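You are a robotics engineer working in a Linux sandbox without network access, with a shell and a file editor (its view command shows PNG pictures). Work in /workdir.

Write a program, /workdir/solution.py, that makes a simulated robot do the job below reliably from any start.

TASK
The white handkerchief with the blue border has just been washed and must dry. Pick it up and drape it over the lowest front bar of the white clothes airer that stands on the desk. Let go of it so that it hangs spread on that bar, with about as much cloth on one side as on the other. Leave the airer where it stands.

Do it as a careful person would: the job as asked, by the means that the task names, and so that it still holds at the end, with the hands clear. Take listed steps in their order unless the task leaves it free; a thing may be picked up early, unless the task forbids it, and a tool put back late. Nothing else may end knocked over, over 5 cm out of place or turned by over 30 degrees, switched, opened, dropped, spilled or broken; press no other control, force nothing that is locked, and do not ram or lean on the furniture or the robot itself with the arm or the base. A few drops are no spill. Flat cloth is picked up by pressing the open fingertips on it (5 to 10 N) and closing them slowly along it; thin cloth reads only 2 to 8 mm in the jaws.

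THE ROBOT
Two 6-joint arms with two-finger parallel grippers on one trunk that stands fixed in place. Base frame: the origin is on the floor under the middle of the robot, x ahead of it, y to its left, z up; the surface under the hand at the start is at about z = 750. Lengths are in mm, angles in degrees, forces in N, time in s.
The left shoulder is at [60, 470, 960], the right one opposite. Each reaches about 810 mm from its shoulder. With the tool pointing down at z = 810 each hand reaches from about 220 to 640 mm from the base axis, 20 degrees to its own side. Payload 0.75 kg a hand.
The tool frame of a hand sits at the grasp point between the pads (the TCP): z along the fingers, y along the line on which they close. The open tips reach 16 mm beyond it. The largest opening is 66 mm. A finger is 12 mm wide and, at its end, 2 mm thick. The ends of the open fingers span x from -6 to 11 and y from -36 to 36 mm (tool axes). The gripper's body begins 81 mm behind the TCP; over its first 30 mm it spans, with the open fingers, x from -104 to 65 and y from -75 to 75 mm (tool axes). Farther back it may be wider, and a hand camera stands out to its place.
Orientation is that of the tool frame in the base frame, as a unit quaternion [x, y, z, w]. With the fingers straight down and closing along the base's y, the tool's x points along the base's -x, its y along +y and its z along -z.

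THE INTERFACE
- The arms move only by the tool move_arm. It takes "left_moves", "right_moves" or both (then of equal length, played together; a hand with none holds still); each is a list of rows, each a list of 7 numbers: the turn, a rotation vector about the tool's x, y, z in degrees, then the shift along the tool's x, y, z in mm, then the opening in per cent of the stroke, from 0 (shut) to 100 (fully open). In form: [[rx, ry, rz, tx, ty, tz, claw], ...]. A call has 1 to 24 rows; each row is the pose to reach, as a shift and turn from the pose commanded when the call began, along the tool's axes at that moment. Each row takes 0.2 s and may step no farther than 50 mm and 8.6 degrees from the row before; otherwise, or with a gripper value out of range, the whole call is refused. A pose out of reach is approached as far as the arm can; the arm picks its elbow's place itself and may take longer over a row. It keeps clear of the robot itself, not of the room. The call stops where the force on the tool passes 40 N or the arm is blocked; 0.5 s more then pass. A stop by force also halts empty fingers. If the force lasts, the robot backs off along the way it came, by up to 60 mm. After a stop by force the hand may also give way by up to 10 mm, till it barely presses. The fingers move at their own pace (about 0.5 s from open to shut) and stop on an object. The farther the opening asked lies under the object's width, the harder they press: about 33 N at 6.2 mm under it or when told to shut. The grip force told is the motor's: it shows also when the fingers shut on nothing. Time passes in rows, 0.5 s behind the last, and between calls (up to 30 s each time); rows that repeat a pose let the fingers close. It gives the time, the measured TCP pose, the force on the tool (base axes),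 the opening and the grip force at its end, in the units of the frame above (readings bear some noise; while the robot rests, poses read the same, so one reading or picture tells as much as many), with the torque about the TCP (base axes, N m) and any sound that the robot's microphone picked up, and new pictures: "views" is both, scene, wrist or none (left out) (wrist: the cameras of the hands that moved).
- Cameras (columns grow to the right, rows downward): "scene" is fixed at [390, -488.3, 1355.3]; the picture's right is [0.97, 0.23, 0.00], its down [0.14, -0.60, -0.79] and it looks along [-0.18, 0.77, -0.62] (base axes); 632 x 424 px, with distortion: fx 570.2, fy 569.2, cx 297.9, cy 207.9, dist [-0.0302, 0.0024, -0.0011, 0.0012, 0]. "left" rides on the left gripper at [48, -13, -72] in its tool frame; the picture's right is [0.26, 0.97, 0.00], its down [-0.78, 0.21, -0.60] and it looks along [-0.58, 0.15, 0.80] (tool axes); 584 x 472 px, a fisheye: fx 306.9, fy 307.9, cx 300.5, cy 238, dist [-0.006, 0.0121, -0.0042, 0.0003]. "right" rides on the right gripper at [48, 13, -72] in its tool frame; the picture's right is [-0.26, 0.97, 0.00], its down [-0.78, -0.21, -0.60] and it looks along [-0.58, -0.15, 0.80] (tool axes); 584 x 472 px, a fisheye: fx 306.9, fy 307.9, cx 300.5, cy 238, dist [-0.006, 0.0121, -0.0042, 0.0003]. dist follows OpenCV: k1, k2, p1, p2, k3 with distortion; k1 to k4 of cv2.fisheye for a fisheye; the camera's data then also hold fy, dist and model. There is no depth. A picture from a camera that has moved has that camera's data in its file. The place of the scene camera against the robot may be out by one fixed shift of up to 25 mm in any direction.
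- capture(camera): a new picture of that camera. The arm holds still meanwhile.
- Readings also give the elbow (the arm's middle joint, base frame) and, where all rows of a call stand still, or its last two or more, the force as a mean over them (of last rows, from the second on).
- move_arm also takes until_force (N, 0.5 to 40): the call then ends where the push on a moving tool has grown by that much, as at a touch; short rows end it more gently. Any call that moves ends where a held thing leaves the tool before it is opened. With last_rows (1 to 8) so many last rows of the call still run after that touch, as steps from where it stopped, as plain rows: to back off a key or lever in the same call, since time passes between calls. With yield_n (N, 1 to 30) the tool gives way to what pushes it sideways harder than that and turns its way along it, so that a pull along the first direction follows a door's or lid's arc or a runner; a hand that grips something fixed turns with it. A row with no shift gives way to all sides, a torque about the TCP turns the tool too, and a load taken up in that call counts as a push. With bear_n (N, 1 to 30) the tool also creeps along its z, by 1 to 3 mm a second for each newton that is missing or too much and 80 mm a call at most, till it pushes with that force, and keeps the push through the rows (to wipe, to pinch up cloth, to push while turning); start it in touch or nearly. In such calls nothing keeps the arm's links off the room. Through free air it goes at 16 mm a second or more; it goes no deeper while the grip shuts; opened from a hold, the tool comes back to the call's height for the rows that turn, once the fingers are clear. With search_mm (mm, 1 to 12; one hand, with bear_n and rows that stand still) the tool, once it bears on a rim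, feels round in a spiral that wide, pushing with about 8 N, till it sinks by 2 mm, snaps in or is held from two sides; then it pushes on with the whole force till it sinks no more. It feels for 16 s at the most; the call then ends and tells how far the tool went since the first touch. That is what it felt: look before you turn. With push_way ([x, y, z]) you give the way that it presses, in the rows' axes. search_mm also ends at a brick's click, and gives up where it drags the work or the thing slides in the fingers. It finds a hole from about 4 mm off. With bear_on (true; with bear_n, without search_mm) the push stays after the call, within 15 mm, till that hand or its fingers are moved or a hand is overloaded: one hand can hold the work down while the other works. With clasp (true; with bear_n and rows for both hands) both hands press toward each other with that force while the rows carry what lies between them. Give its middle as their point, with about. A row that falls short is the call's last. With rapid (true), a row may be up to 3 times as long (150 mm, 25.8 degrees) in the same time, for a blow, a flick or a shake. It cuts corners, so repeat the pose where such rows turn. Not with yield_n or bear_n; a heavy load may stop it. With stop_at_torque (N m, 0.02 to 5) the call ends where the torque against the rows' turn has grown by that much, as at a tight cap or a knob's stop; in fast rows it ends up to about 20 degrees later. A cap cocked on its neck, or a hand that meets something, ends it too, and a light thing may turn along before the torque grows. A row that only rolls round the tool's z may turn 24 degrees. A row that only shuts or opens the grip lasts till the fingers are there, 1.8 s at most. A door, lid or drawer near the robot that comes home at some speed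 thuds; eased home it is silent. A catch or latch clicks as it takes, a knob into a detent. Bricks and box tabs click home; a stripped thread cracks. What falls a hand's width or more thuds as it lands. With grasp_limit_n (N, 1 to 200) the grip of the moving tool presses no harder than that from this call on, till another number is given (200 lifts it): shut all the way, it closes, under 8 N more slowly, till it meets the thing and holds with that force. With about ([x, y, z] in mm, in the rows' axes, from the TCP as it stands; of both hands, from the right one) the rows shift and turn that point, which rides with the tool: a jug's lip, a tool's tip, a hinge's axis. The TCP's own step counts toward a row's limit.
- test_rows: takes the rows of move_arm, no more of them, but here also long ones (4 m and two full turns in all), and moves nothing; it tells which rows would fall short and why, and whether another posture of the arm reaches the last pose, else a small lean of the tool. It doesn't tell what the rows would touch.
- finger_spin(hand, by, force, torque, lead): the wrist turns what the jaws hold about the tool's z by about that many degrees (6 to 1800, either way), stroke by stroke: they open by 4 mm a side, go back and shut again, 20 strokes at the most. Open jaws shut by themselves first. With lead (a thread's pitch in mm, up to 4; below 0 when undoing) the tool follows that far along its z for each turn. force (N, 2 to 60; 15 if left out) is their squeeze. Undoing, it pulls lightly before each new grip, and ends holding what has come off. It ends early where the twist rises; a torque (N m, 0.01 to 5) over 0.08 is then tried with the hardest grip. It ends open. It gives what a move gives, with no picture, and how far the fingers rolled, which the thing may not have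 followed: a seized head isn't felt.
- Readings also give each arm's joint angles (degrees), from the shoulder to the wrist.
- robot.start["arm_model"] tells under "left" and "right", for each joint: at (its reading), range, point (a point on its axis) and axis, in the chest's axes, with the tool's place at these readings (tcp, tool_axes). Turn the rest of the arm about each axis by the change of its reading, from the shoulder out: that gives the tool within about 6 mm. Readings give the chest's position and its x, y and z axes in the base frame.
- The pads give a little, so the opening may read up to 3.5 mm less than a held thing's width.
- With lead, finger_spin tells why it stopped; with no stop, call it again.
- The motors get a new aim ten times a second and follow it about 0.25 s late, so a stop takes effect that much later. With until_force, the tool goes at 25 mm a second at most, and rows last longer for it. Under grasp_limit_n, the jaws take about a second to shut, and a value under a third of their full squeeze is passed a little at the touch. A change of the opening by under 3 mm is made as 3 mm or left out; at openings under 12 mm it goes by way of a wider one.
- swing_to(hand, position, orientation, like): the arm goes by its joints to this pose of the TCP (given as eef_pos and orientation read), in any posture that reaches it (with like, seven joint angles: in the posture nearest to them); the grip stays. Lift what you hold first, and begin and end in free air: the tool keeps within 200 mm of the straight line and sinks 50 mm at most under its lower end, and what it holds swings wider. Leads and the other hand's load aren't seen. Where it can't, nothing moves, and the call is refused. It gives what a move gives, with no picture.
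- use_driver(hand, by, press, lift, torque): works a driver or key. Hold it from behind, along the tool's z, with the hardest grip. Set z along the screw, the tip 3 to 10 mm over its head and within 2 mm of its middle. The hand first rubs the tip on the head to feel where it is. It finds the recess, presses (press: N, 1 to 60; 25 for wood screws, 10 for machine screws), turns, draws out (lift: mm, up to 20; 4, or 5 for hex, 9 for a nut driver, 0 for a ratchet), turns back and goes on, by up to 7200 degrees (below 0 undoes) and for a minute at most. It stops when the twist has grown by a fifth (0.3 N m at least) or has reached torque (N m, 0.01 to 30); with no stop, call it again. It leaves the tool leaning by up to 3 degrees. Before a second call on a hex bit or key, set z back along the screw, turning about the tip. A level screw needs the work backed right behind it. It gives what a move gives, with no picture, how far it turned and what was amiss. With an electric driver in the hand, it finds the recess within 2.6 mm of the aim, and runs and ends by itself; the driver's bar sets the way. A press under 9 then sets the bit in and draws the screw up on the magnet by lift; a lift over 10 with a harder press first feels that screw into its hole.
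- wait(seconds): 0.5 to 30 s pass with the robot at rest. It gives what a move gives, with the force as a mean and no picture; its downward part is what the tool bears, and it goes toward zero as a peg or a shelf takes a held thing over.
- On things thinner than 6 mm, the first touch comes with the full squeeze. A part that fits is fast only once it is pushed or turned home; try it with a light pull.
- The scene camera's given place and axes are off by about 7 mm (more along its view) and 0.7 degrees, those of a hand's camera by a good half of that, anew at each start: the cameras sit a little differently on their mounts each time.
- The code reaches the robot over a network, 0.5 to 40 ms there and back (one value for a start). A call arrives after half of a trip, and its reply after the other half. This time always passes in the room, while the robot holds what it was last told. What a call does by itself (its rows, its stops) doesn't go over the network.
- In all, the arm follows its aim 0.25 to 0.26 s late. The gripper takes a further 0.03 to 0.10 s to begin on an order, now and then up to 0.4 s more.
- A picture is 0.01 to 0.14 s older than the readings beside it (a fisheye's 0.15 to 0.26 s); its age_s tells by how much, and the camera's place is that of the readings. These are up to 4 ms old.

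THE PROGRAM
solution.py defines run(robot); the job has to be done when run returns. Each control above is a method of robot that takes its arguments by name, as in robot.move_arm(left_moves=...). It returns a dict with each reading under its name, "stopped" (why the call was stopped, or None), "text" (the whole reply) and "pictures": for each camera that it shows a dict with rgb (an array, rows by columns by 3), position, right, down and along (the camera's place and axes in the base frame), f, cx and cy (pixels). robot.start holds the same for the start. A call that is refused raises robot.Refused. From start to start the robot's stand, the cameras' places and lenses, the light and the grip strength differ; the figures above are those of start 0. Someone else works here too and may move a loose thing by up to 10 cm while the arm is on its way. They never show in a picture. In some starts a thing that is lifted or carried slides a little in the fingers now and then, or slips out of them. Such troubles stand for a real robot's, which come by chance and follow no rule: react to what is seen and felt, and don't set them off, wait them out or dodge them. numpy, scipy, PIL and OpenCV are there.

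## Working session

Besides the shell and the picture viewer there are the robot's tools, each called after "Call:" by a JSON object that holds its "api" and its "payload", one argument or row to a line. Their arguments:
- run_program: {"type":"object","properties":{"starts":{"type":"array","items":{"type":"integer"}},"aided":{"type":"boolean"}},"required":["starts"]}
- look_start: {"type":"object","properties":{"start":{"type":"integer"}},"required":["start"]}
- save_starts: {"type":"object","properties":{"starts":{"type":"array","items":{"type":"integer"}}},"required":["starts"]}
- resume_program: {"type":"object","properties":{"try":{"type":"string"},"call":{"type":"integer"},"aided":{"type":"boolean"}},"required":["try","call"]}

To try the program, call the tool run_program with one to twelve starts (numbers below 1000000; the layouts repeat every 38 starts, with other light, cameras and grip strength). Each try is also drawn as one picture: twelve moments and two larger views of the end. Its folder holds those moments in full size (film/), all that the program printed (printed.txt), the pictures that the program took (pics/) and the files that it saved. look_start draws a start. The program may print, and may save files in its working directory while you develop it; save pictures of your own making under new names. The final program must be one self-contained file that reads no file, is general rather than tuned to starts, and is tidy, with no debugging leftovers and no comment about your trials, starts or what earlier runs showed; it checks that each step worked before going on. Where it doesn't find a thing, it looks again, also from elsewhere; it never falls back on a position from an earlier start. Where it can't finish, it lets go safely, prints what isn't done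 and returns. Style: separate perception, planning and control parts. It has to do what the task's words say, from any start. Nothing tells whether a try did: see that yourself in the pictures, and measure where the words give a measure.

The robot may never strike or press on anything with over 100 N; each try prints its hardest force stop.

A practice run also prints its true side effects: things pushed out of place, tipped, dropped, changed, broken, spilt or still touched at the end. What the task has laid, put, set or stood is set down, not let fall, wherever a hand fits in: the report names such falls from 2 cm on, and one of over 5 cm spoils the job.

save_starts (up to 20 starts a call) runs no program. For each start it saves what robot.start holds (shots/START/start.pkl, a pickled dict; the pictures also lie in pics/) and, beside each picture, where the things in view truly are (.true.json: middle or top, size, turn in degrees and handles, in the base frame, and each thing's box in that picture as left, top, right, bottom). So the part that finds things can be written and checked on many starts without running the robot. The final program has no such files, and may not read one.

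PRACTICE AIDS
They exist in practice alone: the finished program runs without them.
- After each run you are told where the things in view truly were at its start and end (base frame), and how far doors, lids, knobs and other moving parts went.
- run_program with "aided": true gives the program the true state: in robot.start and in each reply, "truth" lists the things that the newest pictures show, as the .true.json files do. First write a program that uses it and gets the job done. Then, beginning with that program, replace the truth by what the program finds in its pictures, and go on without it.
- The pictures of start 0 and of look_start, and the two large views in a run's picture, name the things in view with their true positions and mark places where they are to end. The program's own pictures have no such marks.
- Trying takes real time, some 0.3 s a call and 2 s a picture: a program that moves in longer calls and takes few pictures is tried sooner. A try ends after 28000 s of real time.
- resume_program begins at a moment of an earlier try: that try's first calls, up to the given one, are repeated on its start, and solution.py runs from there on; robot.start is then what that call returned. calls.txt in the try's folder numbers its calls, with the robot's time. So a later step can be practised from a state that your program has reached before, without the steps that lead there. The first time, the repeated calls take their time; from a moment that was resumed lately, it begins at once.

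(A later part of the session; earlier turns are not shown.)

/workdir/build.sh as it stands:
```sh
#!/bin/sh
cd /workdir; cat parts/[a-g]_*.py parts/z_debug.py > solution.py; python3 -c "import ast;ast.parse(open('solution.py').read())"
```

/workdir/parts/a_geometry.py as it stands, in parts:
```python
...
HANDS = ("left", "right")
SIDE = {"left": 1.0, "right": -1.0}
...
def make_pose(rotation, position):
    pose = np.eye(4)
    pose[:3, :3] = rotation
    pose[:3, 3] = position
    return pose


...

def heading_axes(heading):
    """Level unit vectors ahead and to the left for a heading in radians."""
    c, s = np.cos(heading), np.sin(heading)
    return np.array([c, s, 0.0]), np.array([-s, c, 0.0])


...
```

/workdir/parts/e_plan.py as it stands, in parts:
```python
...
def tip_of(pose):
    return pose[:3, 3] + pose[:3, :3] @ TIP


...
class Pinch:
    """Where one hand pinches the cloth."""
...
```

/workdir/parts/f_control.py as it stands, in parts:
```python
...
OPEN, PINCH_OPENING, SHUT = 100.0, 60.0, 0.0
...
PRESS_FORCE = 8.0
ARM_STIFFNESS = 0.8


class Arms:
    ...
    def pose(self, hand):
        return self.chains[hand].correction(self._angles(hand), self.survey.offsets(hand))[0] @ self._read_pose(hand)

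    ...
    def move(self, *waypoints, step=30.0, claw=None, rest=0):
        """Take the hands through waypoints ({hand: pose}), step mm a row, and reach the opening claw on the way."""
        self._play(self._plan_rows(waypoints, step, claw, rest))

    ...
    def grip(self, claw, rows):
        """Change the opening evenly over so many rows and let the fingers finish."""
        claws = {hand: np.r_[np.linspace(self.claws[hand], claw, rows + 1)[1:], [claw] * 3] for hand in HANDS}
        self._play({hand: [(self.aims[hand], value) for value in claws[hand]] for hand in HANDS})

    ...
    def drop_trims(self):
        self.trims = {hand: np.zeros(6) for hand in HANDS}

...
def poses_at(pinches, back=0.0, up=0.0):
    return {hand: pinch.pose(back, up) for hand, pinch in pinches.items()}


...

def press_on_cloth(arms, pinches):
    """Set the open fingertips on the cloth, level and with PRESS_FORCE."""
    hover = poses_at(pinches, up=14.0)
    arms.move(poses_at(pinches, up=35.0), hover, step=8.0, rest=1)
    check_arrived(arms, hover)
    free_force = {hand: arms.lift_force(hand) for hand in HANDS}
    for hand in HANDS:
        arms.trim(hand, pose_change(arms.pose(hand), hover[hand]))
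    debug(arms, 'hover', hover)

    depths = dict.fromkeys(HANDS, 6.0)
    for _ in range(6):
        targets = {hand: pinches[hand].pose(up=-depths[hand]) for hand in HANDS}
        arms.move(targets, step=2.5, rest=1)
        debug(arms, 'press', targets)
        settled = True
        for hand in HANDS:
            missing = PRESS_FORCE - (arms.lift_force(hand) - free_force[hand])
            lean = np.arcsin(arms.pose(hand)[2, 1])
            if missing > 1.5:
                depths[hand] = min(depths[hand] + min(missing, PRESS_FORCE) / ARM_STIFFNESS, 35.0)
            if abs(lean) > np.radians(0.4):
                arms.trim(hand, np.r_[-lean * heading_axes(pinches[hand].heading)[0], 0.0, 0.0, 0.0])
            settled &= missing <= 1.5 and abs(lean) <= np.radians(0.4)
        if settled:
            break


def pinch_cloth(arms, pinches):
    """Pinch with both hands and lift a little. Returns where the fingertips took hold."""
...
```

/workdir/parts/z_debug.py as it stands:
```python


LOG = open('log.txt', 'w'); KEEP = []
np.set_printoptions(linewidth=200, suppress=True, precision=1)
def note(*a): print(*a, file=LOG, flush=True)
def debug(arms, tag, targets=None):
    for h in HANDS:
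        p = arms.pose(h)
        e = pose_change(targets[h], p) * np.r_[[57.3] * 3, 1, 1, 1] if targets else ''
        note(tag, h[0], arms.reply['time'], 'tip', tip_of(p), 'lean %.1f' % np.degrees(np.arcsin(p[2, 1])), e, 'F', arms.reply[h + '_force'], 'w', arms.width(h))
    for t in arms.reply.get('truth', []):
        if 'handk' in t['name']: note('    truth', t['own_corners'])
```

View /workdir/runs/016_start17/film.png

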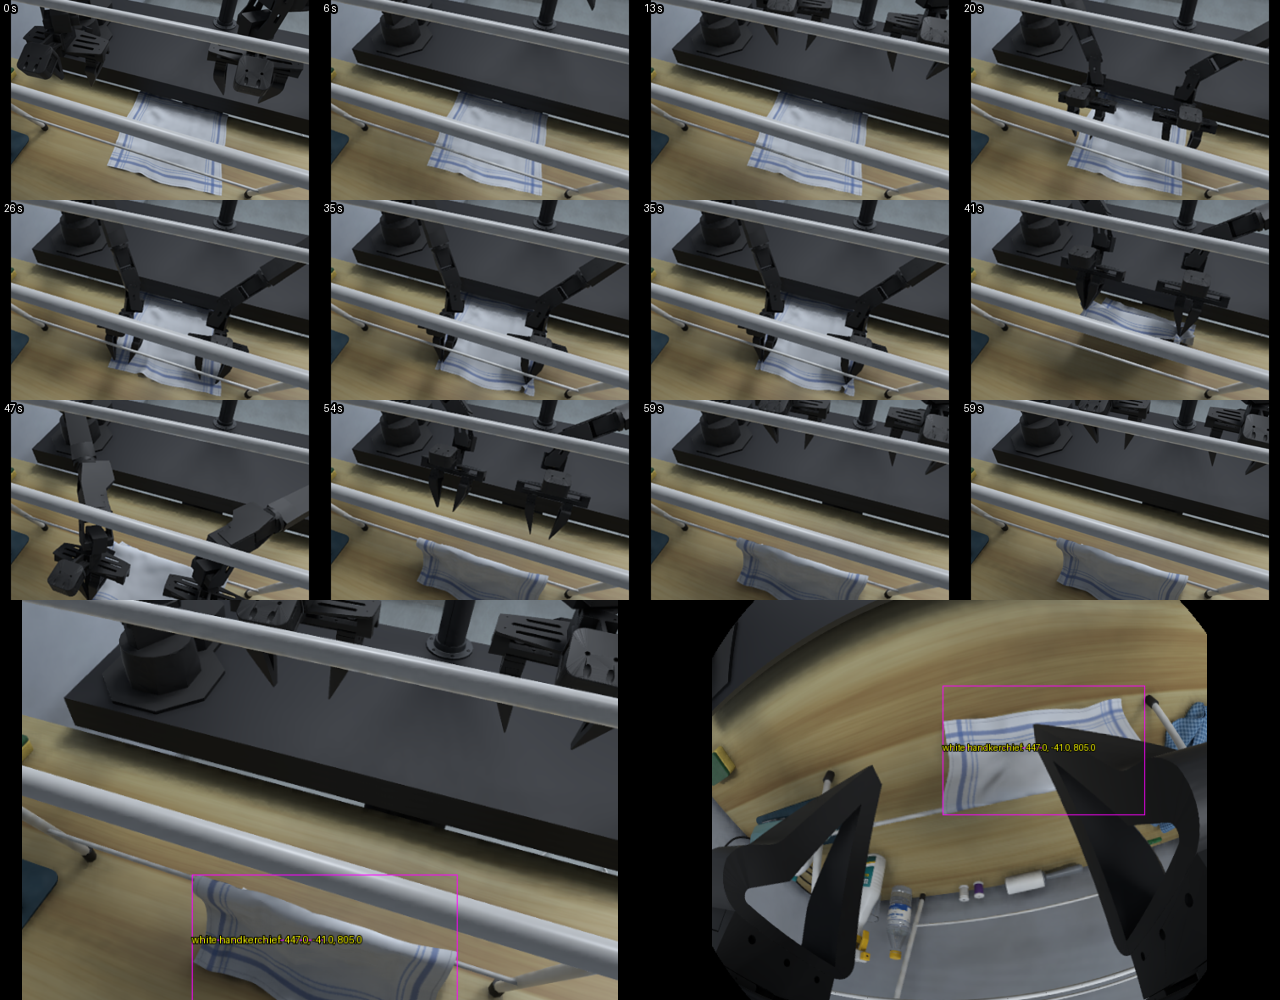

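```bash
cd /workdir && python3 - <<'E'
import re
s=open('parts/f_control.py').read()
s=s.replace('''        if settled:
            break

''','''        if settled:
            break
    return targets

''')
s=s.replace('''    press_on_cloth(arms, pinches)
    tips = {hand: tip_of(arms.pose(hand)) for hand in HANDS}
    arms.grip(SHUT, 9)
    debug(arms, 'shut')
    arms.drop_trims()
    arms.move(poses_at(pinches, back=15.0, up=25.0), step=8.0, rest=1)
''','''    pressed = press_on_cloth(arms, pinches)
    inward = {hand: -SIDE[hand] * INWARD_SLIDE * heading_axes(pinches[hand].heading)[1] for hand in HANDS}
    arms.move({hand: shifted(pressed[hand], inward[hand]) for hand in HANDS},
              step=INWARD_SLIDE / 8.5, claw=SHUT, rest=3)
    debug(arms, 'shut')
    tips = {hand: tip_of(arms.pose(hand)) for hand in HANDS}
    arms.drop_trims()
    pinches = {hand: Pinch(tips[hand], pinches[hand].tilt, pinches[hand].heading) for hand in HANDS}
    arms.move(poses_at(pinches, back=15.0, up=25.0), step=8.0, rest=1)
''')
s=s.replace("ARM_STIFFNESS = 0.8\n","ARM_STIFFNESS = 0.8\nINWARD_SLIDE = 15.0\n")
open('parts/f_control.py','w').write(s)
s=open('parts/a_geometry.py').read()
s=s.replace('''def heading_axes''','''def shifted(pose, shift):
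    return make_pose(pose[:3, :3], pose[:3, 3] + shift)


def heading_axes''')
open('parts/a_geometry.py','w').write(s)
E
./build.sh
```

```text
(no output)
```

Call:
{"api": "run_program", "payload": {
  "starts": [9,10,11,12,13,15]
}}

```text
start 9: the program crashed; ended at 32 s after 13 calls; force stops 0; side effects: handkerchief is still touched; picture: runs/017_start9/film.png
truly, at the start (base frame, mm): white handkerchief middle [292.0, 1.0, 750.0], its own corners [[142.0, 143.0, 721.0], [147.0, -157.0, 742.0], [451.0, -142.0, 751.0], [428.0, 168.0, 751.0]], 93% lying open; spray bottle middle [680.0, -435.0, 885.0], turned -70.0 degrees; blue check shirt middle [602.0, 417.0, 767.0], its own corners (two of the hem, then the upper outer ends) [[647.0, 238.0, 761.0], [792.0, 469.0, 753.0], [679.0, 543.0, 754.0], [498.0, 288.0, 751.0]], the middle of its top edge [708.0, 352.0, 751.0], 32% lying open
truly, at the end (base frame, mm): white handkerchief middle [292.0, 6.0, 754.0], its own corners [[142.0, 150.0, 725.0], [149.0, -153.0, 744.0], [458.0, -120.0, 751.0], [425.0, 139.0, 765.0]], 88% lying open; blue check shirt middle [602.0, 417.0, 767.0], its own corners (two of the hem, then the upper outer ends) [[647.0, 238.0, 761.0], [792.0, 469.0, 753.0], [679.0, 543.0, 754.0], [498.0, 288.0, 751.0]], the middle of its top edge [708.0, 352.0, 751.0], 32% lying open; spray bottle middle [680.0, -435.0, 885.0], turned -70.0 degrees; lint roller drum middle [861.0, -58.0, 775.0], turned to -0.0 degrees (shut 0.0, open 360.0)
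truly, parts that move: lint roller drum turns from 0 (shut) to 360 (open) degrees: -0 at the start, -0 to -0 on the way, -0 at the end
Traceback (most recent call last):
  File "solution.py", line 791, in run
    tips = pinch_cloth(arms, pinches)
  File "solution.py", line 756, in pinch_cloth
    check_held(arms)
    ~~~~~~~~~~^^^^^^
  File "solution.py", line 712, in check_held
    raise Setback(f"the {hand} hand does not hold the handkerchief")
<run_path>.Setback: the right hand does not hold the handkerchief

start 10: the program ran to its end; ended at 55 s after 22 calls; force stops 0; side effects: none; picture: runs/017_start10/film.png
truly, at the start (base frame, mm): white handkerchief middle [242.0, -49.0, 750.0], its own corners [[92.0, 93.0, 721.0], [97.0, -207.0, 742.0], [401.0, -192.0, 751.0], [378.0, 118.0, 751.0]], 93% lying open; clothes airer middle [595.0, -120.0, 1399.0], turned -90.0 degrees
truly, at the end (base frame, mm): white handkerchief middle [394.0, -33.0, 805.0], its own corners [[334.0, 127.0, 752.0], [318.0, -174.0, 752.0], [445.0, -187.0, 751.0], [447.0, 118.0, 754.0]], 38% lying open
truly, parts that move: spray bottle trigger turns from 0 (shut) to 20 (open) degrees: -0 at the start, -0 to -0 on the way, -0 at the end; lint roller drum turns from 0 (shut) to 360 (open) degrees: -0 at the start, -0 to -0 on the way, -0 at the end; blue peg arm turns from 0 (shut) to 22 (open) degrees: -0 at the start, -0 to -0 on the way, -0 at the end; red peg arm turns from 0 (shut) to 22 (open) degrees: -0 at the start, -0 to -0 on the way, -0 at the end; green peg arm turns from 0 (shut) to 22 (open) degrees: -0 at the start, -0 to -0 on the way, -0 at the end

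start 11: the program ran to its end; ended at 72 s after 29 calls; force stops 0; side effects: none; picture: runs/017_start11/film.png
truly, at the start (base frame, mm): white handkerchief middle [292.0, -49.0, 750.0], its own corners [[142.0, 93.0, 721.0], [147.0, -207.0, 742.0], [451.0, -192.0, 751.0], [428.0, 118.0, 751.0]], 93% lying open; blue check shirt middle [602.0, 367.0, 767.0], its own corners (two of the hem, then the upper outer ends) [[647.0, 188.0, 761.0], [792.0, 419.0, 753.0], [679.0, 493.0, 754.0], [498.0, 238.0, 751.0]], the middle of its top edge [708.0, 302.0, 751.0], 32% lying open
truly, at the end (base frame, mm): white handkerchief middle [445.0, -37.0, 804.0], its own corners [[388.0, 125.0, 752.0], [369.0, -176.0, 752.0], [489.0, -196.0, 751.0], [506.0, 115.0, 751.0]], 40% lying open
truly, parts that move: spray bottle trigger turns from 0 (shut) to 20 (open) degrees: -0 at the start, -0 to -0 on the way, -0 at the end; lint roller drum turns from 0 (shut) to 360 (open) degrees: -0 at the start, -0 to -0 on the way, -0 at the end; blue peg arm turns from 0 (shut) to 22 (open) degrees: -0 at the start, -0 to -0 on the way, -0 at the end; red peg arm turns from 0 (shut) to 22 (open) degrees: -0 at the start, -0 to -0 on the way, -0 at the end; green peg arm turns from 0 (shut) to 22 (open) degrees: -0 at the start, -0 to -0 on the way, -0 at the end

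start 12: the program ran to its end; ended at 55 s after 21 calls; force stops 0; side effects: none; picture: runs/017_start12/film.png
truly, at the start (base frame, mm): white handkerchief middle [292.0, 1.0, 750.0], its own corners [[142.0, 143.0, 721.0], [147.0, -157.0, 742.0], [451.0, -142.0, 751.0], [428.0, 168.0, 751.0]], 93% lying open; spray bottle trigger middle [667.0, -401.0, 975.0], turned to -0.0 degrees (shut 0.0, open 20.0)
truly, at the end (base frame, mm): white handkerchief middle [448.0, 11.0, 805.0], its own corners [[390.0, 169.0, 752.0], [373.0, -130.0, 752.0], [493.0, -142.0, 751.0], [510.0, 166.0, 754.0]], 39% lying open
truly, parts that move: spray bottle trigger turns from 0 (shut) to 20 (open) degrees: -0 at the start, -0 to -0 on the way, -0 at the end; lint roller drum turns from 0 (shut) to 360 (open) degrees: -0 at the start, -0 to -0 on the way, -0 at the end; blue peg arm turns from 0 (shut) to 22 (open) degrees: -0 at the start, -0 to -0 on the way, -0 at the end; red peg arm turns from 0 (shut) to 22 (open) degrees: -0 at the start, -0 to -0 on the way, -0 at the end; green peg arm turns from 0 (shut) to 22 (open) degrees: -0 at the start, -0 to -0 on the way, -0 at the end

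start 13: the program ran to its end; ended at 54 s after 20 calls; force stops 0; side effects: none; picture: runs/017_start13/film.png
truly, at the start (base frame, mm): white handkerchief middle [242.0, -49.0, 750.0], its own corners [[92.0, 93.0, 721.0], [97.0, -207.0, 742.0], [401.0, -192.0, 751.0], [378.0, 118.0, 751.0]], 93% lying open; spray bottle middle [630.0, -485.0, 885.0], turned -70.0 degrees; iron heat dial middle [465.0, -610.0, 834.0], turned to 0.0 degrees (shut 0.0, open 270.0); iron middle [465.0, -595.0, 831.0], turned -90.0 degrees; silicone iron rest middle [465.0, -590.0, 752.0], turned -90.0 degrees
truly, at the end (base frame, mm): white handkerchief middle [400.0, -37.0, 805.0], its own corners [[343.0, 122.0, 751.0], [319.0, -178.0, 752.0], [462.0, -191.0, 751.0], [451.0, 121.0, 753.0]], 42% lying open
truly, parts that move: iron heat dial turns from 0 (shut) to 270 (open) degrees: 0 at the start, 0 to 0 on the way, 0 at the end; spray bottle trigger turns from 0 (shut) to 20 (open) degrees: -0 at the start, -0 to -0 on the way, -0 at the end; lint roller drum turns from 0 (shut) to 360 (open) degrees: -0 at the start, -0 to -0 on the way, -0 at the end; blue peg arm turns from 0 (shut) to 22 (open) degrees: -0 at the start, -0 to -0 on the way, -0 at the end; red peg arm turns from 0 (shut) to 22 (open) degrees: -0 at the start, -0 to -0 on the way, -0 at the end; green peg arm turns from 0 (shut) to 22 (open) degrees: -0 at the start, -0 to -0 on the way, -0 at the end

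start 15: the program ran to its end; ended at 57 s after 24 calls; force stops 0; side effects: none; picture: runs/017_start15/film.png
truly, at the start (base frame, mm): white handkerchief middle [292.0, 1.0, 750.0], its own corners [[142.0, 143.0, 721.0], [147.0, -157.0, 742.0], [451.0, -142.0, 751.0], [428.0, 168.0, 751.0]], 93% lying open; spray bottle trigger middle [667.0, -401.0, 975.0], turned to -0.0 degrees (shut 0.0, open 20.0)
truly, at the end (base frame, mm): white handkerchief middle [450.0, 10.0, 805.0], its own corners [[396.0, 166.0, 752.0], [377.0, -134.0, 752.0], [519.0, -139.0, 751.0], [510.0, 170.0, 753.0]], 41% lying open
truly, parts that move: spray bottle trigger turns from 0 (shut) to 20 (open) degrees: -0 at the start, -0 to -0 on the way, -0 at the end; lint roller drum turns from 0 (shut) to 360 (open) degrees: -0 at the start, -0 to -0 on the way, -0 at the end; blue peg arm turns from 0 (shut) to 22 (open) degrees: -0 at the start, -0 to -0 on the way, -0 at the end; red peg arm turns from 0 (shut) to 22 (open) degrees: -0 at the start, -0 to -0 on the way, -0 at the end; green peg arm turns from 0 (shut) to 22 (open) degrees: -0 at the start, -0 to -0 on the way, -0 at the end
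```

```bash
cd /workdir && for s in 9 11; do echo == $s; grep -v -e '^airer' -e truth -e '^margins' runs/017_start$s/log.txt | cut -c1-130; done; for s in 10 12 13 15; do grep -e ^shut -e ^lifted runs/017_start$s/log.txt | cut -c1-130; done; cat runs/017_start11/calls.txt | tr '\n' ';'
```

```text
== 9
hover l 22.9 tip [405.2 130.7 769.6] lean 0.3 [ 0.3 -0.2  0.1  0.3  1.1  4.6] F [-8.7, 8.6, 6.7] w 39.0
hover r 22.9 tip [ 422.1 -116.3  770.2] lean -0.1 [-0.  -0.5  0.  -0.  -0.9  5.2] F [-7.0, -9.6, 6.9] w 39.1
press l 25.9 tip [408.9 127.2 752.4] lean -0.2 [-0.1 -0.9  0.1  3.9 -2.2  7.3] F [-7.1, 9.9, 14.9] w 39.2
press r 25.9 tip [ 426.  -112.3  753.2] lean 0.1 [ 0.2 -0.8  0.4  3.8  3.   8.2] F [-9.4, -11.2, 13.2] w 39.4
press l 26.8 tip [409.  126.9 752.4] lean -0.3 [-0.2 -0.9  0.1  4.  -2.4  7.3] F [-7.6, 9.0, 14.3] w 39.2
press r 26.8 tip [ 427.  -111.2  753.3] lean 0.1 [ 0.1 -1.   0.6  4.7  4.2 10.4] F [-9.2, -10.5, 16.0] w 39.4
shut l 29.7 tip [412.3 112.1 752.5] lean -0.9  F [-6.1, 12.0, 12.2] w 2.2
shut r 29.7 tip [429.4 -98.9 753.1] lean 0.9  F [-5.2, -12.0, 12.3] w 0.0
lifted l 31.9 tip [404.5 114.8 777.2] lean 0.9  F [5.9, -10.1, -10.5] w 2.2
lifted r 31.9 tip [ 421.2 -102.   778.5] lean -1.0  F [8.5, 10.2, -8.9] w 0.0
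== 11
hover l 37.2 tip [399.5  79.2 772. ] lean -0.1 [-0.1  0.   0.1 -0.9 -1.6  7. ] F [-7.1, 11.8, 6.6] w 39.8
hover r 37.2 tip [ 423.3 -152.2  769.7] lean 0.2 [ 0.2 -0.1 -0.1  0.1 -0.   4.7] F [-6.0, -7.5, 5.9] w 39.0
press l 40.1 tip [403.7  78.7 749.5] lean -0.3 [-0.2 -0.8 -0.1  3.1 -2.   4.5] F [-8.1, 11.3, 11.2] w 40.0
press r 40.1 tip [ 426.6 -149.8  750.4] lean 0.1 [ 0.2 -0.8  0.3  3.2  2.3  5.4] F [-8.2, -7.0, 13.0] w 39.0
press l 41.2 tip [405.3  77.  749.8] lean -0.6 [-0.5 -1.2 -0.4  4.5 -3.6  9. ] F [-3.0, 2.9, 13.2] w 40.0
press r 41.2 tip [ 426.8 -149.6  750.4] lean 0.0 [ 0.1 -0.8  0.3  3.4  2.5  5.4] F [-6.8, -6.2, 13.0] w 39.1
press l 42.2 tip [405.3  77.  749.7] lean -0.5 [-0.4 -1.  -0.5  4.5 -3.6  8.9] F [-6.8, 12.6, 14.4] w 40.0
press r 42.2 tip [ 426.9 -149.6  750.4] lean 0.0 [ 0.1 -0.8  0.3  3.5  2.6  5.4] F [-7.2, -5.3, 12.0] w 39.1
press l 43.1 tip [405.3  77.1 749.6] lean -0.2 [-0.1 -1.  -0.4  4.6 -3.6  8.8] F [-6.3, 11.2, 12.3] w 39.9
press r 43.1 tip [ 428.1 -148.6  750.4] lean 0.1 [ 0.2 -1.   0.4  4.6  3.5  7.7] F [-8.6, -7.1, 14.4] w 39.1
press l 44.3 tip [405.7  76.8 749.4] lean -0.1 [-0.  -1.2 -0.5  4.8 -3.9 11.5] F [-5.9, 12.2, 16.6] w 39.9
press r 44.3 tip [ 428.3 -148.6  750.3] lean 0.1 [ 0.2 -1.   0.4  4.8  3.6  7.7] F [-8.2, -7.4, 14.3] w 39.1
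shut l 47.2 tip [410.5  64.1 749.6] lean 0.0  F [-4.8, 14.0, 15.1] w 4.0
shut r 47.2 tip [ 429.1 -137.   750.8] lean 0.4  F [-4.9, -10.8, 11.5] w 1.8
lifted l 49.5 tip [399.7  66.6 772.3] lean 1.5  F [5.7, -8.2, -9.7] w 1.6
lifted r 49.5 tip [ 420.9 -140.   777.6] lean -0.8  F [7.4, 7.6, -9.0] w 1.8
carry l 53.2 tip [364.   63.2 909.9] lean 1.9 [  1.9   0.7   0.3  -0.1   2.2 -14.1] F [1.1, 0.5, -8.4] w 1.6
carry r 53.2 tip [ 368.5 -137.9  912.2] lean -1.3 [ -1.3   0.5  -0.1   0.4  -1.9 -11.8] F [1.5, -0.9, -8.7] w 1.8
carry l 56.1 tip [470.4  62.3 933.2] lean -0.8 [-0.8  0.1 -0.1 -1.9 -0.1  9.1] F [-0.3, -3.1, 5.6] w 1.6
carry r 56.1 tip [ 475.4 -131.9  931.7] lean 0.6 [ 0.6 -0.5  0.  -1.1  1.2  7.6] F [-1.2, 1.4, 5.9] w 1.8
carry l 59.8 tip [564.6  62.3 847.7] lean -0.2 [-0.2  0.1 -0.2 -1.5 -2.2  3.6] F [-22.4, 22.0, -1.3] w 1.6
carry r 59.8 tip [ 567.7 -130.6  847.3] lean -0.0 [-0.  -0.2  0.2 -1.4  0.8  3.2] F [-18.1, -12.6, 0.0] w 1.8
back l 66.9 tip [368.  62. 914.] lean 1.4 [  1.4   0.2   0.    3.8   1.2 -10.1] F [6.8, -17.7, -2.6] w 39.8
back r 66.9 tip [ 368.9 -134.1  917. ] lean -1.1 [-1.1 -0.1 -0.2  0.5  1.8 -7.1] F [7.3, 12.8, -3.3] w 39.8
shut l 30.3 tip [352.7  56.8 750.6] lean -0.7  F [-2.8, 13.1, 12.5] w 3.0
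shut r 30.3 tip [ 371.1 -139.5  749.1] lean 0.2  F [-3.0, -10.4, 14.3] w 1.8
lifted l 32.5 tip [343.4  60.8 774.5] lean 1.6  F [2.8, -4.2, -9.5] w 1.8
lifted r 32.5 tip [ 362.6 -142.7  776.9] lean -0.9  F [6.2, 8.2, -10.2] w 1.8
shut l 29.6 tip [413.4 111.2 752.5] lean -0.7  F [-4.3, 11.6, 12.0] w 2.0
shut r 29.6 tip [429.5 -93.6 750.8] lean 0.5  F [-6.6, -12.8, 12.0] w 1.8
lifted l 31.7 tip [403.2 113.4 777.5] lean 0.7  F [7.4, -9.9, -9.4] w 2.0
lifted r 31.7 tip [420.7 -95.6 776.2] lean -0.9  F [7.9, 11.0, -9.1] w 1.8
shut l 28.9 tip [362.5  63.9 752.1] lean -0.8  F [-4.5, 14.0, 11.6] w 9.0
shut r 28.9 tip [ 379.8 -142.2  751.6] lean 0.2  F [-2.4, -11.0, 13.7] w 4.2
lifted l 31.0 tip [353.7  65.5 776.4] lean 1.1  F [6.9, -14.3, -9.7] w 9.0
lifted r 31.0 tip [ 372.4 -144.9  780.8] lean -1.0  F [7.4, 10.0, -8.4] w 1.7
shut l 32.6 tip [406.5 110.  748.1] lean -0.6  F [-4.8, 13.1, 13.9] w 2.0
shut r 32.6 tip [425.6 -95.3 750.4] lean 0.3  F [-5.2, -12.7, 15.3] w 1.7
lifted l 34.7 tip [397.2 111.9 772. ] lean 1.0  F [8.1, -11.7, -10.6] w 2.0
lifted r 34.7 tip [416.2 -97.7 773.8] lean -1.0  F [6.3, 8.8, -9.5] w 1.7
1 1.2 s move_arm;2 3.3 s move_arm;3 5.6 s move_arm;4 8.0 s move_arm;5 9.8 s move_arm;6 12.6 s move_arm;7 16.4 s move_arm;8 18.2 s move_arm;9 20.3 s move_arm;10 22.3 s move_arm;11 24.2 s move_arm;12 31.4 s move_arm;13 34.0 s move_arm;14 37.2 s move_arm;15 40.1 s move_arm;16 41.2 s move_arm;17 42.2 s move_arm;18 43.1 s move_arm;19 44.3 s move_arm;20 47.2 s move_arm;21 49.5 s move_arm;22 53.2 s move_arm;23 56.1 s move_arm;24 59.8 s move_arm;25 61.7 s move_arm;26 66.9 s move_arm;27 68.6 s move_arm;28 70.6 s move_arm;29 72.2 s move_arm;
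```

```bash
cd /workdir && ls && wc -l parts/* && cat build.sh
```

```text
build.sh
calib.py
corr.py
geo.py
head.py
joints.py
lib0.py
log.txt
mont.py
parts
pics
prof.py
rods.py
runs
shots
solution.py
start0
t_calib.py
t_cloth.py
t_col.py
t_dbg.py
tmp
tri.py
  107 parts/a_geometry.py
   97 parts/b_rods.py
  151 parts/c_calib.py
  136 parts/d_things.py
  103 parts/e_plan.py
  165 parts/f_control.py
   47 parts/g_job.py
   12 parts/z_debug.py
  818 total
#!/bin/sh
cd /workdir; cat parts/[a-g]_*.py parts/z_debug.py > solution.py; python3 -c "import ast;ast.parse(open('solution.py').read())"
```

```bash
cd /workdir && cat parts/a_geometry.py parts/b_rods.py parts/c_calib.py
```

```text
"""Drape the handkerchief over the lowest front bar of the clothes airer.

Both hands pinch the cloth's far corners, draw it over the bar until half of it
has passed, let go and come back the same way. The hand cameras find the cloth
and the bars; the bars also show how far the joint readings are off.

Lengths are in mm, angles in degrees unless said otherwise, poses are 4 x 4
matrices in the base frame.
"""
from dataclasses import dataclass

import cv2
import numpy as np
from scipy import ndimage
from scipy.optimize import least_squares
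from scipy.spatial.transform import Rotation

HANDS = ("left", "right")
SIDE = {"left": 1.0, "right": -1.0}
UP = np.array([0.0, 0.0, 1.0])
DESK_Z = 750.0


class Setback(Exception):
    """A step did not work; the message says which."""


# ------------------------------------------------------------------ geometry

def unit(v):
    return v / np.linalg.norm(v, axis=-1, keepdims=True)


def make_pose(rotation, position):
    pose = np.eye(4)
    pose[:3, :3] = rotation
    pose[:3, 3] = position
    return pose


def pose_change(start, end):
    """Turn (rotation vector, radians) and shift from start to end, in base axes."""
    turn = Rotation.from_matrix(end[:3, :3] @ start[:3, :3].T).as_rotvec()
    return np.r_[turn, end[:3, 3] - start[:3, 3]]


def changed(pose, change):
    turn = Rotation.from_rotvec(change[:3]).as_matrix()
    return make_pose(turn @ pose[:3, :3], pose[:3, 3] + change[3:])


def shifted(pose, shift):
    return make_pose(pose[:3, :3], pose[:3, 3] + shift)


def heading_axes(heading):
    """Level unit vectors ahead and to the left for a heading in radians."""
    c, s = np.cos(heading), np.sin(heading)
    return np.array([c, s, 0.0]), np.array([-s, c, 0.0])


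class Chain:
    """One arm's kinematics. Joint angles are in radians."""

    def __init__(self, start, hand):
        model = start["arm_model"][hand]
        self.joints = [i for i, axis in enumerate(model["axis"]) if any(axis)]
        self.axes = unit(np.array(model["axis"], float)[self.joints])
        self.points = np.array(model["point"], float)[self.joints]
        self.home = self.angles(model["at"])
        self.chest = make_pose(np.transpose(start["chest axes"]), start["chest position"])
        tool = Rotation.from_matrix(np.transpose(model["tool_axes"])).as_matrix()
        self.tool = make_pose(tool, model["tcp"])

    def angles(self, reading):
        return np.radians(np.array(reading, float)[self.joints])

    def forward(self, angles):
        """Tool poses for rows of joint angles."""
        turns = np.atleast_2d(angles) - self.home
        poses = self.chest
        for axis, point, turn in zip(self.axes, self.points, turns.T):
            step = np.tile(np.eye(4), (len(turns), 1, 1))
            step[:, :3, :3] = Rotation.from_rotvec(np.outer(turn, axis)).as_matrix()
            step[:, :3, 3] = point - step[:, :3, :3] @ point
            poses = poses @ step
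        return poses @ self.tool

    def inverse(self, pose, angles):
        """Joint angles near the given ones that bring the tool as close to pose as it gets."""
        scale = np.array([200.0] * 3 + [1.0] * 3)
        nudges = 1e-4 * np.vstack([np.zeros(6), np.eye(6)])
        for _ in range(15):
            here, *nudged = self.forward(angles + nudges)
            error = scale * pose_change(here, pose)
            if np.linalg.norm(error) < 1.0:
                break
            slope = np.transpose([scale * pose_change(here, p) for p in nudged]) / 1e-4
            step = np.linalg.solve(slope.T @ slope + 100.0 * np.eye(6), slope.T @ error)
            angles = angles + step / max(1.0, np.abs(step).max() / 0.3)
        return angles

    def correction(self, angles, offsets):
        """Transforms that carry poses as read to where they are if the joints are off by offsets."""
        return self.forward(angles + offsets) @ np.linalg.inv(self.forward(angles))


# ---------------------------------------------------------------- perception

class View:
    """A hand camera's picture, with the camera's pose and the joint angles as read."""

    def __init__(self, hand, picture, angles):
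        self.hand, self.angles, self.lens = hand, angles, picture
        self.rgb = np.ascontiguousarray(picture["rgb"], np.uint8)
        axes = np.transpose([picture["right"], picture["down"], picture["along"]])
        self.pose = make_pose(axes, picture["position"])
        light = cv2.GaussianBlur(self.rgb.max(axis=2), (0, 0), 1.2)
        self.lit = ndimage.binary_erosion(light > 0.42 * np.percentile(light, 85)).astype(np.uint8)

    def sample(self, image, rays):
        """Values of an image of this view along a grid of rays in the camera's axes."""
        radius = np.hypot(rays[..., 0], rays[..., 1]) + 1e-9
        angle = np.arctan2(radius, rays[..., 2])
        bend = 1.0 + sum(k * angle ** (2 * i + 2) for i, k in enumerate(self.lens["dist"]))
        scale = np.where(angle < 1.5, angle * bend, 10.0) / radius
        columns = self.lens["cx"] + self.lens["f"] * scale * rays[..., 0]
        rows = self.lens["cy"] + self.lens["fy"] * scale * rays[..., 1]
        return cv2.remap(image, columns.astype(np.float32), rows.astype(np.float32), cv2.INTER_LINEAR)


@dataclass
class Streak:
    """A straight white line across a view; rays and ends are in the camera's axes."""
    view: View
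    rays: np.ndarray
    ends: np.ndarray
    strength: float


RISE_STEP = np.radians(0.2)
SWEEP_STEP = 0.01


def ridge_map(whiteness, lit):
    """How much each cell outshines those above and below it, and at which half-width."""
    best, widths = np.zeros_like(whiteness), np.zeros_like(whiteness)
    for half in (1, 2, 3, 5, 8):
        flank = max(1, half // 3)
        gap = half + flank + 2
        core = cv2.blur(whiteness, (1, 2 * half + 1))
        beside = cv2.blur(whiteness, (1, 2 * flank + 1))
        above, below = core - np.roll(beside, gap, 0), core - np.roll(beside, -gap, 0)
        weaker = np.minimum(above, below)
        ridge = np.where(weaker > 0.05, 0.5 * weaker + 0.25 * (above + below), 0.0)
        ridge *= cv2.erode(lit, np.ones((2 * (gap + flank) + 1, 1), np.uint8))
        widths[ridge > best] = half
        best = np.maximum(best, ridge)
    return best, widths


def strongest_line(rise, sweep, weight):
    """Hough vote: which ridge points lie on the best-supported straight line."""
    most, members = 0.0, np.zeros(len(rise), bool)
    for slant in np.arange(-0.3, 0.3, 0.003):
        cells = np.round((rise - np.arcsin(slant * sweep) + np.pi) / RISE_STEP).astype(int)
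        votes = np.convolve(np.bincount(cells, weight), [0.5, 1, 1, 1, 0.5], "same")
        if votes.max() > most:
            most, members = votes.max(), np.abs(cells - votes.argmax()) <= 2
    return members


def find_streaks(view):
    """The white lines that run roughly from left to right in front of the robot."""
    rise, sweep = np.meshgrid(np.arange(-1.4, 1.05, RISE_STEP), np.arange(-1.5, 1.5, SWEEP_STEP), indexing="ij")
    rays = unit(np.stack([np.cos(rise), sweep, np.sin(rise)], axis=-1)) @ view.pose[:3, :3]
    colour = view.sample(cv2.GaussianBlur(view.rgb.astype(np.float32), (0, 0), 0.6), rays)
    ridge, widths = ridge_map(np.log(colour.min(axis=2) + 10.0), view.sample(view.lit, rays))
    grey = np.ptp(colour, axis=2) < 0.25 * colour.max(axis=2)
    crest = grey & (ridge > 0.1) & (ridge >= cv2.dilate(ridge, np.ones((9, 1), np.uint8)))
    crest &= cv2.blur(cv2.dilate(crest.astype(np.float32), np.ones((5, 1), np.uint8)), (7, 1)) > 0.8
    rise, sweep, rays, widths = rise[crest], sweep[crest], rays[crest], widths[crest]
    weight = np.minimum(ridge[crest] / 0.3, 1.0)

    streaks, free = [], np.ones(len(rays), bool)
    while free.sum() > 20 and len(streaks) < 10:
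        members = free.copy()
        members[free] = strongest_line(rise[free], sweep[free], weight[free])
        if members.sum() < 20:
            break
        free_before = free.copy()
        free &= ~members
        for _ in range(3):
            middle, along, normal = np.linalg.svd(rays[members] * weight[members, None], full_matrices=False)[2]
            miss = np.abs(rays @ normal) * np.hypot(1.0, sweep) / RISE_STEP
            members = free_before & (miss < 1.5 + 0.15 * widths)
        free &= miss > 4.0 + np.median(widths[members])
        middle *= np.sign(middle[2])
        spread = np.std(rays[members] @ along)
        ends = unit(np.array([middle - spread * along, middle + spread * along]))
        streaks.append(Streak(view, rays[members], ends, weight[members].sum() * SWEEP_STEP))
    return streaks


@dataclass
class Sights:
    """Streaks as seen along the bars: camera places (ahead, up), each line's rise and slant in radians."""
    places: np.ndarray
    rise: np.ndarray
    slant: np.ndarray

    def misses(self, bars):
        """How far each streak passes by each bar, in tolerances; nearer bars get a wider angle."""
        reach = bars[:, None] - self.places
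        miss = np.abs(np.arctan2(reach[..., 1], reach[..., 0]) - self.rise) + 0.5 * np.abs(self.slant)
        return miss / (np.radians(0.6) + 4.0 / np.linalg.norm(reach, axis=2))

    def crossings(self):
        """Where pairs of streaks meet, as far as a bar could be there."""
        a, b = np.nonzero(self.rise[:, None] - self.rise > 0.1)
        gap = self.places[b] - self.places[a]
        distance = gap[:, 1] * np.cos(self.rise[b]) - gap[:, 0] * np.sin(self.rise[b])
        distance /= np.sin(self.rise[a] - self.rise[b])
        points = self.places[a] + distance[:, None] * np.c_[np.cos(self.rise[a]), np.sin(self.rise[a])]
        return points[(distance > 80.0) & (distance < 900.0) & (points[:, 1] > DESK_Z + 50.0)]


def match_streaks(misses, view_numbers):
    """For each streak the bar that it shows, or -1. A view shows a bar once at most."""
    bar_of = np.full(len(view_numbers), -1)
    for bar, miss in enumerate(misses):
        for number in np.unique(view_numbers):
            open_misses = np.where((view_numbers == number) & (bar_of < 0), miss, np.inf)
            if open_misses.min() < 1.0:
                bar_of[open_misses.argmin()] = bar
    return bar_of


def vote_bars(sights, strengths, view_numbers):
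    """The bars that more than half of the views agree on, and their total support."""
    candidates = sights.crossings()
    support = strengths * np.clip(1.0 - sights.misses(candidates) ** 2, 0.0, None)
    first_of_view = np.unique(view_numbers, return_index=True)[1]
    bars, total = [], 0.0
    while len(candidates) and len(bars) < 6:
        by_view = np.maximum.reduceat(support, first_of_view, axis=1)
        score = by_view.sum(axis=1) * ((by_view > 0).mean(axis=1) > 0.5)
        best = score.argmax()
        if score[best] < 1.0:
            break
        bars.append(candidates[best])
        total += score[best]
        support[:, support[best] > 0] = 0.0
    return np.reshape(bars, (-1, 2)), total


class Survey:
    """Fits the airer's level, parallel bars and the errors of both arms' readings to the streaks seen.

    An arm's errors are its six joint offsets and the turn and shift of its camera on the mount.
    """

    SPREAD = np.r_[np.radians([1.0, 1.0, 1.0, 3.0, 3.0, 3.0, 0.3, 0.3, 0.3]), 2.0, 2.0, 2.0]
    HEADING_SPREAD = np.radians(10.0)
    NOISE = np.radians(0.15)

    def __init__(self, chains):
        self.chains = chains
        self.views, self.streaks = [], []
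        self.view_numbers = np.zeros(0, int)
        self.errors = {hand: np.zeros(12) for hand in HANDS}
        self.heading = 0.0
        self.bars = np.zeros((0, 2))
        self.bar_of = np.zeros(0, int)

    def offsets(self, hand):
        return self.errors[hand][:6]

    def camera(self, view):
        """Where the camera of a view truly was."""
        return self._cameras([view], self.errors)[0]

    def add(self, views):
        for view in views:
            found = find_streaks(view)
            self.view_numbers = np.r_[self.view_numbers, np.full(len(found), len(self.views))]
            self.streaks += found
            self.views.append(view)

    def solve(self):
        """Fit from scratch. The streaks' slant gives the hands' roll and yaw; their pitch is searched for."""
        self.bars, self.bar_of = np.zeros((0, 2)), np.full(len(self.streaks), -1)
        if len(self.streaks) < 10:
            return
        self._adjust(10.0)
        self._adjust(3.0)
        sights = self._sights(self.errors, self.heading)
        strengths = np.array([streak.strength for streak in self.streaks])
        from_left = np.array([streak.view.hand == "left" for streak in self.streaks])
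        pitches = np.radians(np.arange(-4.0, 4.1, 0.8))
        trials = [Sights(sights.places, sights.rise + np.where(from_left, left, right), sights.slant)
                  for left in pitches for right in pitches]
        votes = [vote_bars(trial, strengths, self.view_numbers) for trial in trials]
        best = np.argmax([total for _, total in votes])
        self.bars = votes[best][0]
        self.bar_of = match_streaks(trials[best].misses(self.bars), self.view_numbers)
        self._adjust(10.0)
        self.refine()

    def refine(self):
        for looseness in (2.0, 1.0):
            misses = self._sights(self.errors, self.heading).misses(self.bars)
            self.bar_of = match_streaks(misses, self.view_numbers)
            self._adjust(looseness)

    def _cameras(self, views, errors):
        poses = np.array([view.pose for view in views])
        for hand in HANDS:
            own = [i for i, view in enumerate(views) if view.hand == hand]
            if own:
                error = errors[hand]
                angles = np.array([views[i].angles for i in own])
                mount = make_pose(Rotation.from_rotvec(error[6:9]).as_matrix(), error[9:])
                poses[own] = self.chains[hand].correction(angles, error[:6]) @ poses[own] @ mount
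        return poses

    def _sights(self, errors, heading):
        cameras = self._cameras(self.views, errors)[self.view_numbers]
        plane = np.transpose([heading_axes(heading)[0], UP])
        ends = np.einsum("nij,nkj->nki", cameras[:, :3, :3], [streak.ends for streak in self.streaks]) @ plane
        rise = np.arctan2(ends[..., 1], ends[..., 0])
        return Sights(cameras[:, :3, 3] @ plane, rise.mean(axis=1), 0.5 * (rise[:, 1] - rise[:, 0]))

    def _adjust(self, looseness):
        """Least squares over errors, heading and bars; misses beyond looseness count for less."""
        known = self.bar_of >= 0
        weight = np.sqrt([min(streak.strength, 1.0) for streak in self.streaks]) / self.NOISE
        scale = np.r_[self.SPREAD, self.SPREAD, self.HEADING_SPREAD, np.full(self.bars.size, 10.0)]

        def unpack(x):
            x = x * scale
            return {"left": x[:12], "right": x[12:24]}, x[24], x[25:].reshape(-1, 2)

        def residuals(x):
            errors, heading, bars = unpack(x)
            sights = self._sights(errors, heading)
            reach = bars[self.bar_of[known]] - sights.places[known]
            passing = np.arctan2(reach[:, 1], reach[:, 0]) - sights.rise[known]
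            miss = np.r_[sights.slant * weight, passing * weight[known]]
            return np.r_[miss / (1.0 + (miss / (1.5 * looseness)) ** 2) ** 0.4, x[:25]]

        x = np.r_[self.errors["left"], self.errors["right"], self.heading, self.bars.ravel()] / scale
        self.errors, self.heading, self.bars = unpack(least_squares(residuals, x, max_nfev=20, ftol=1e-4).x)
```

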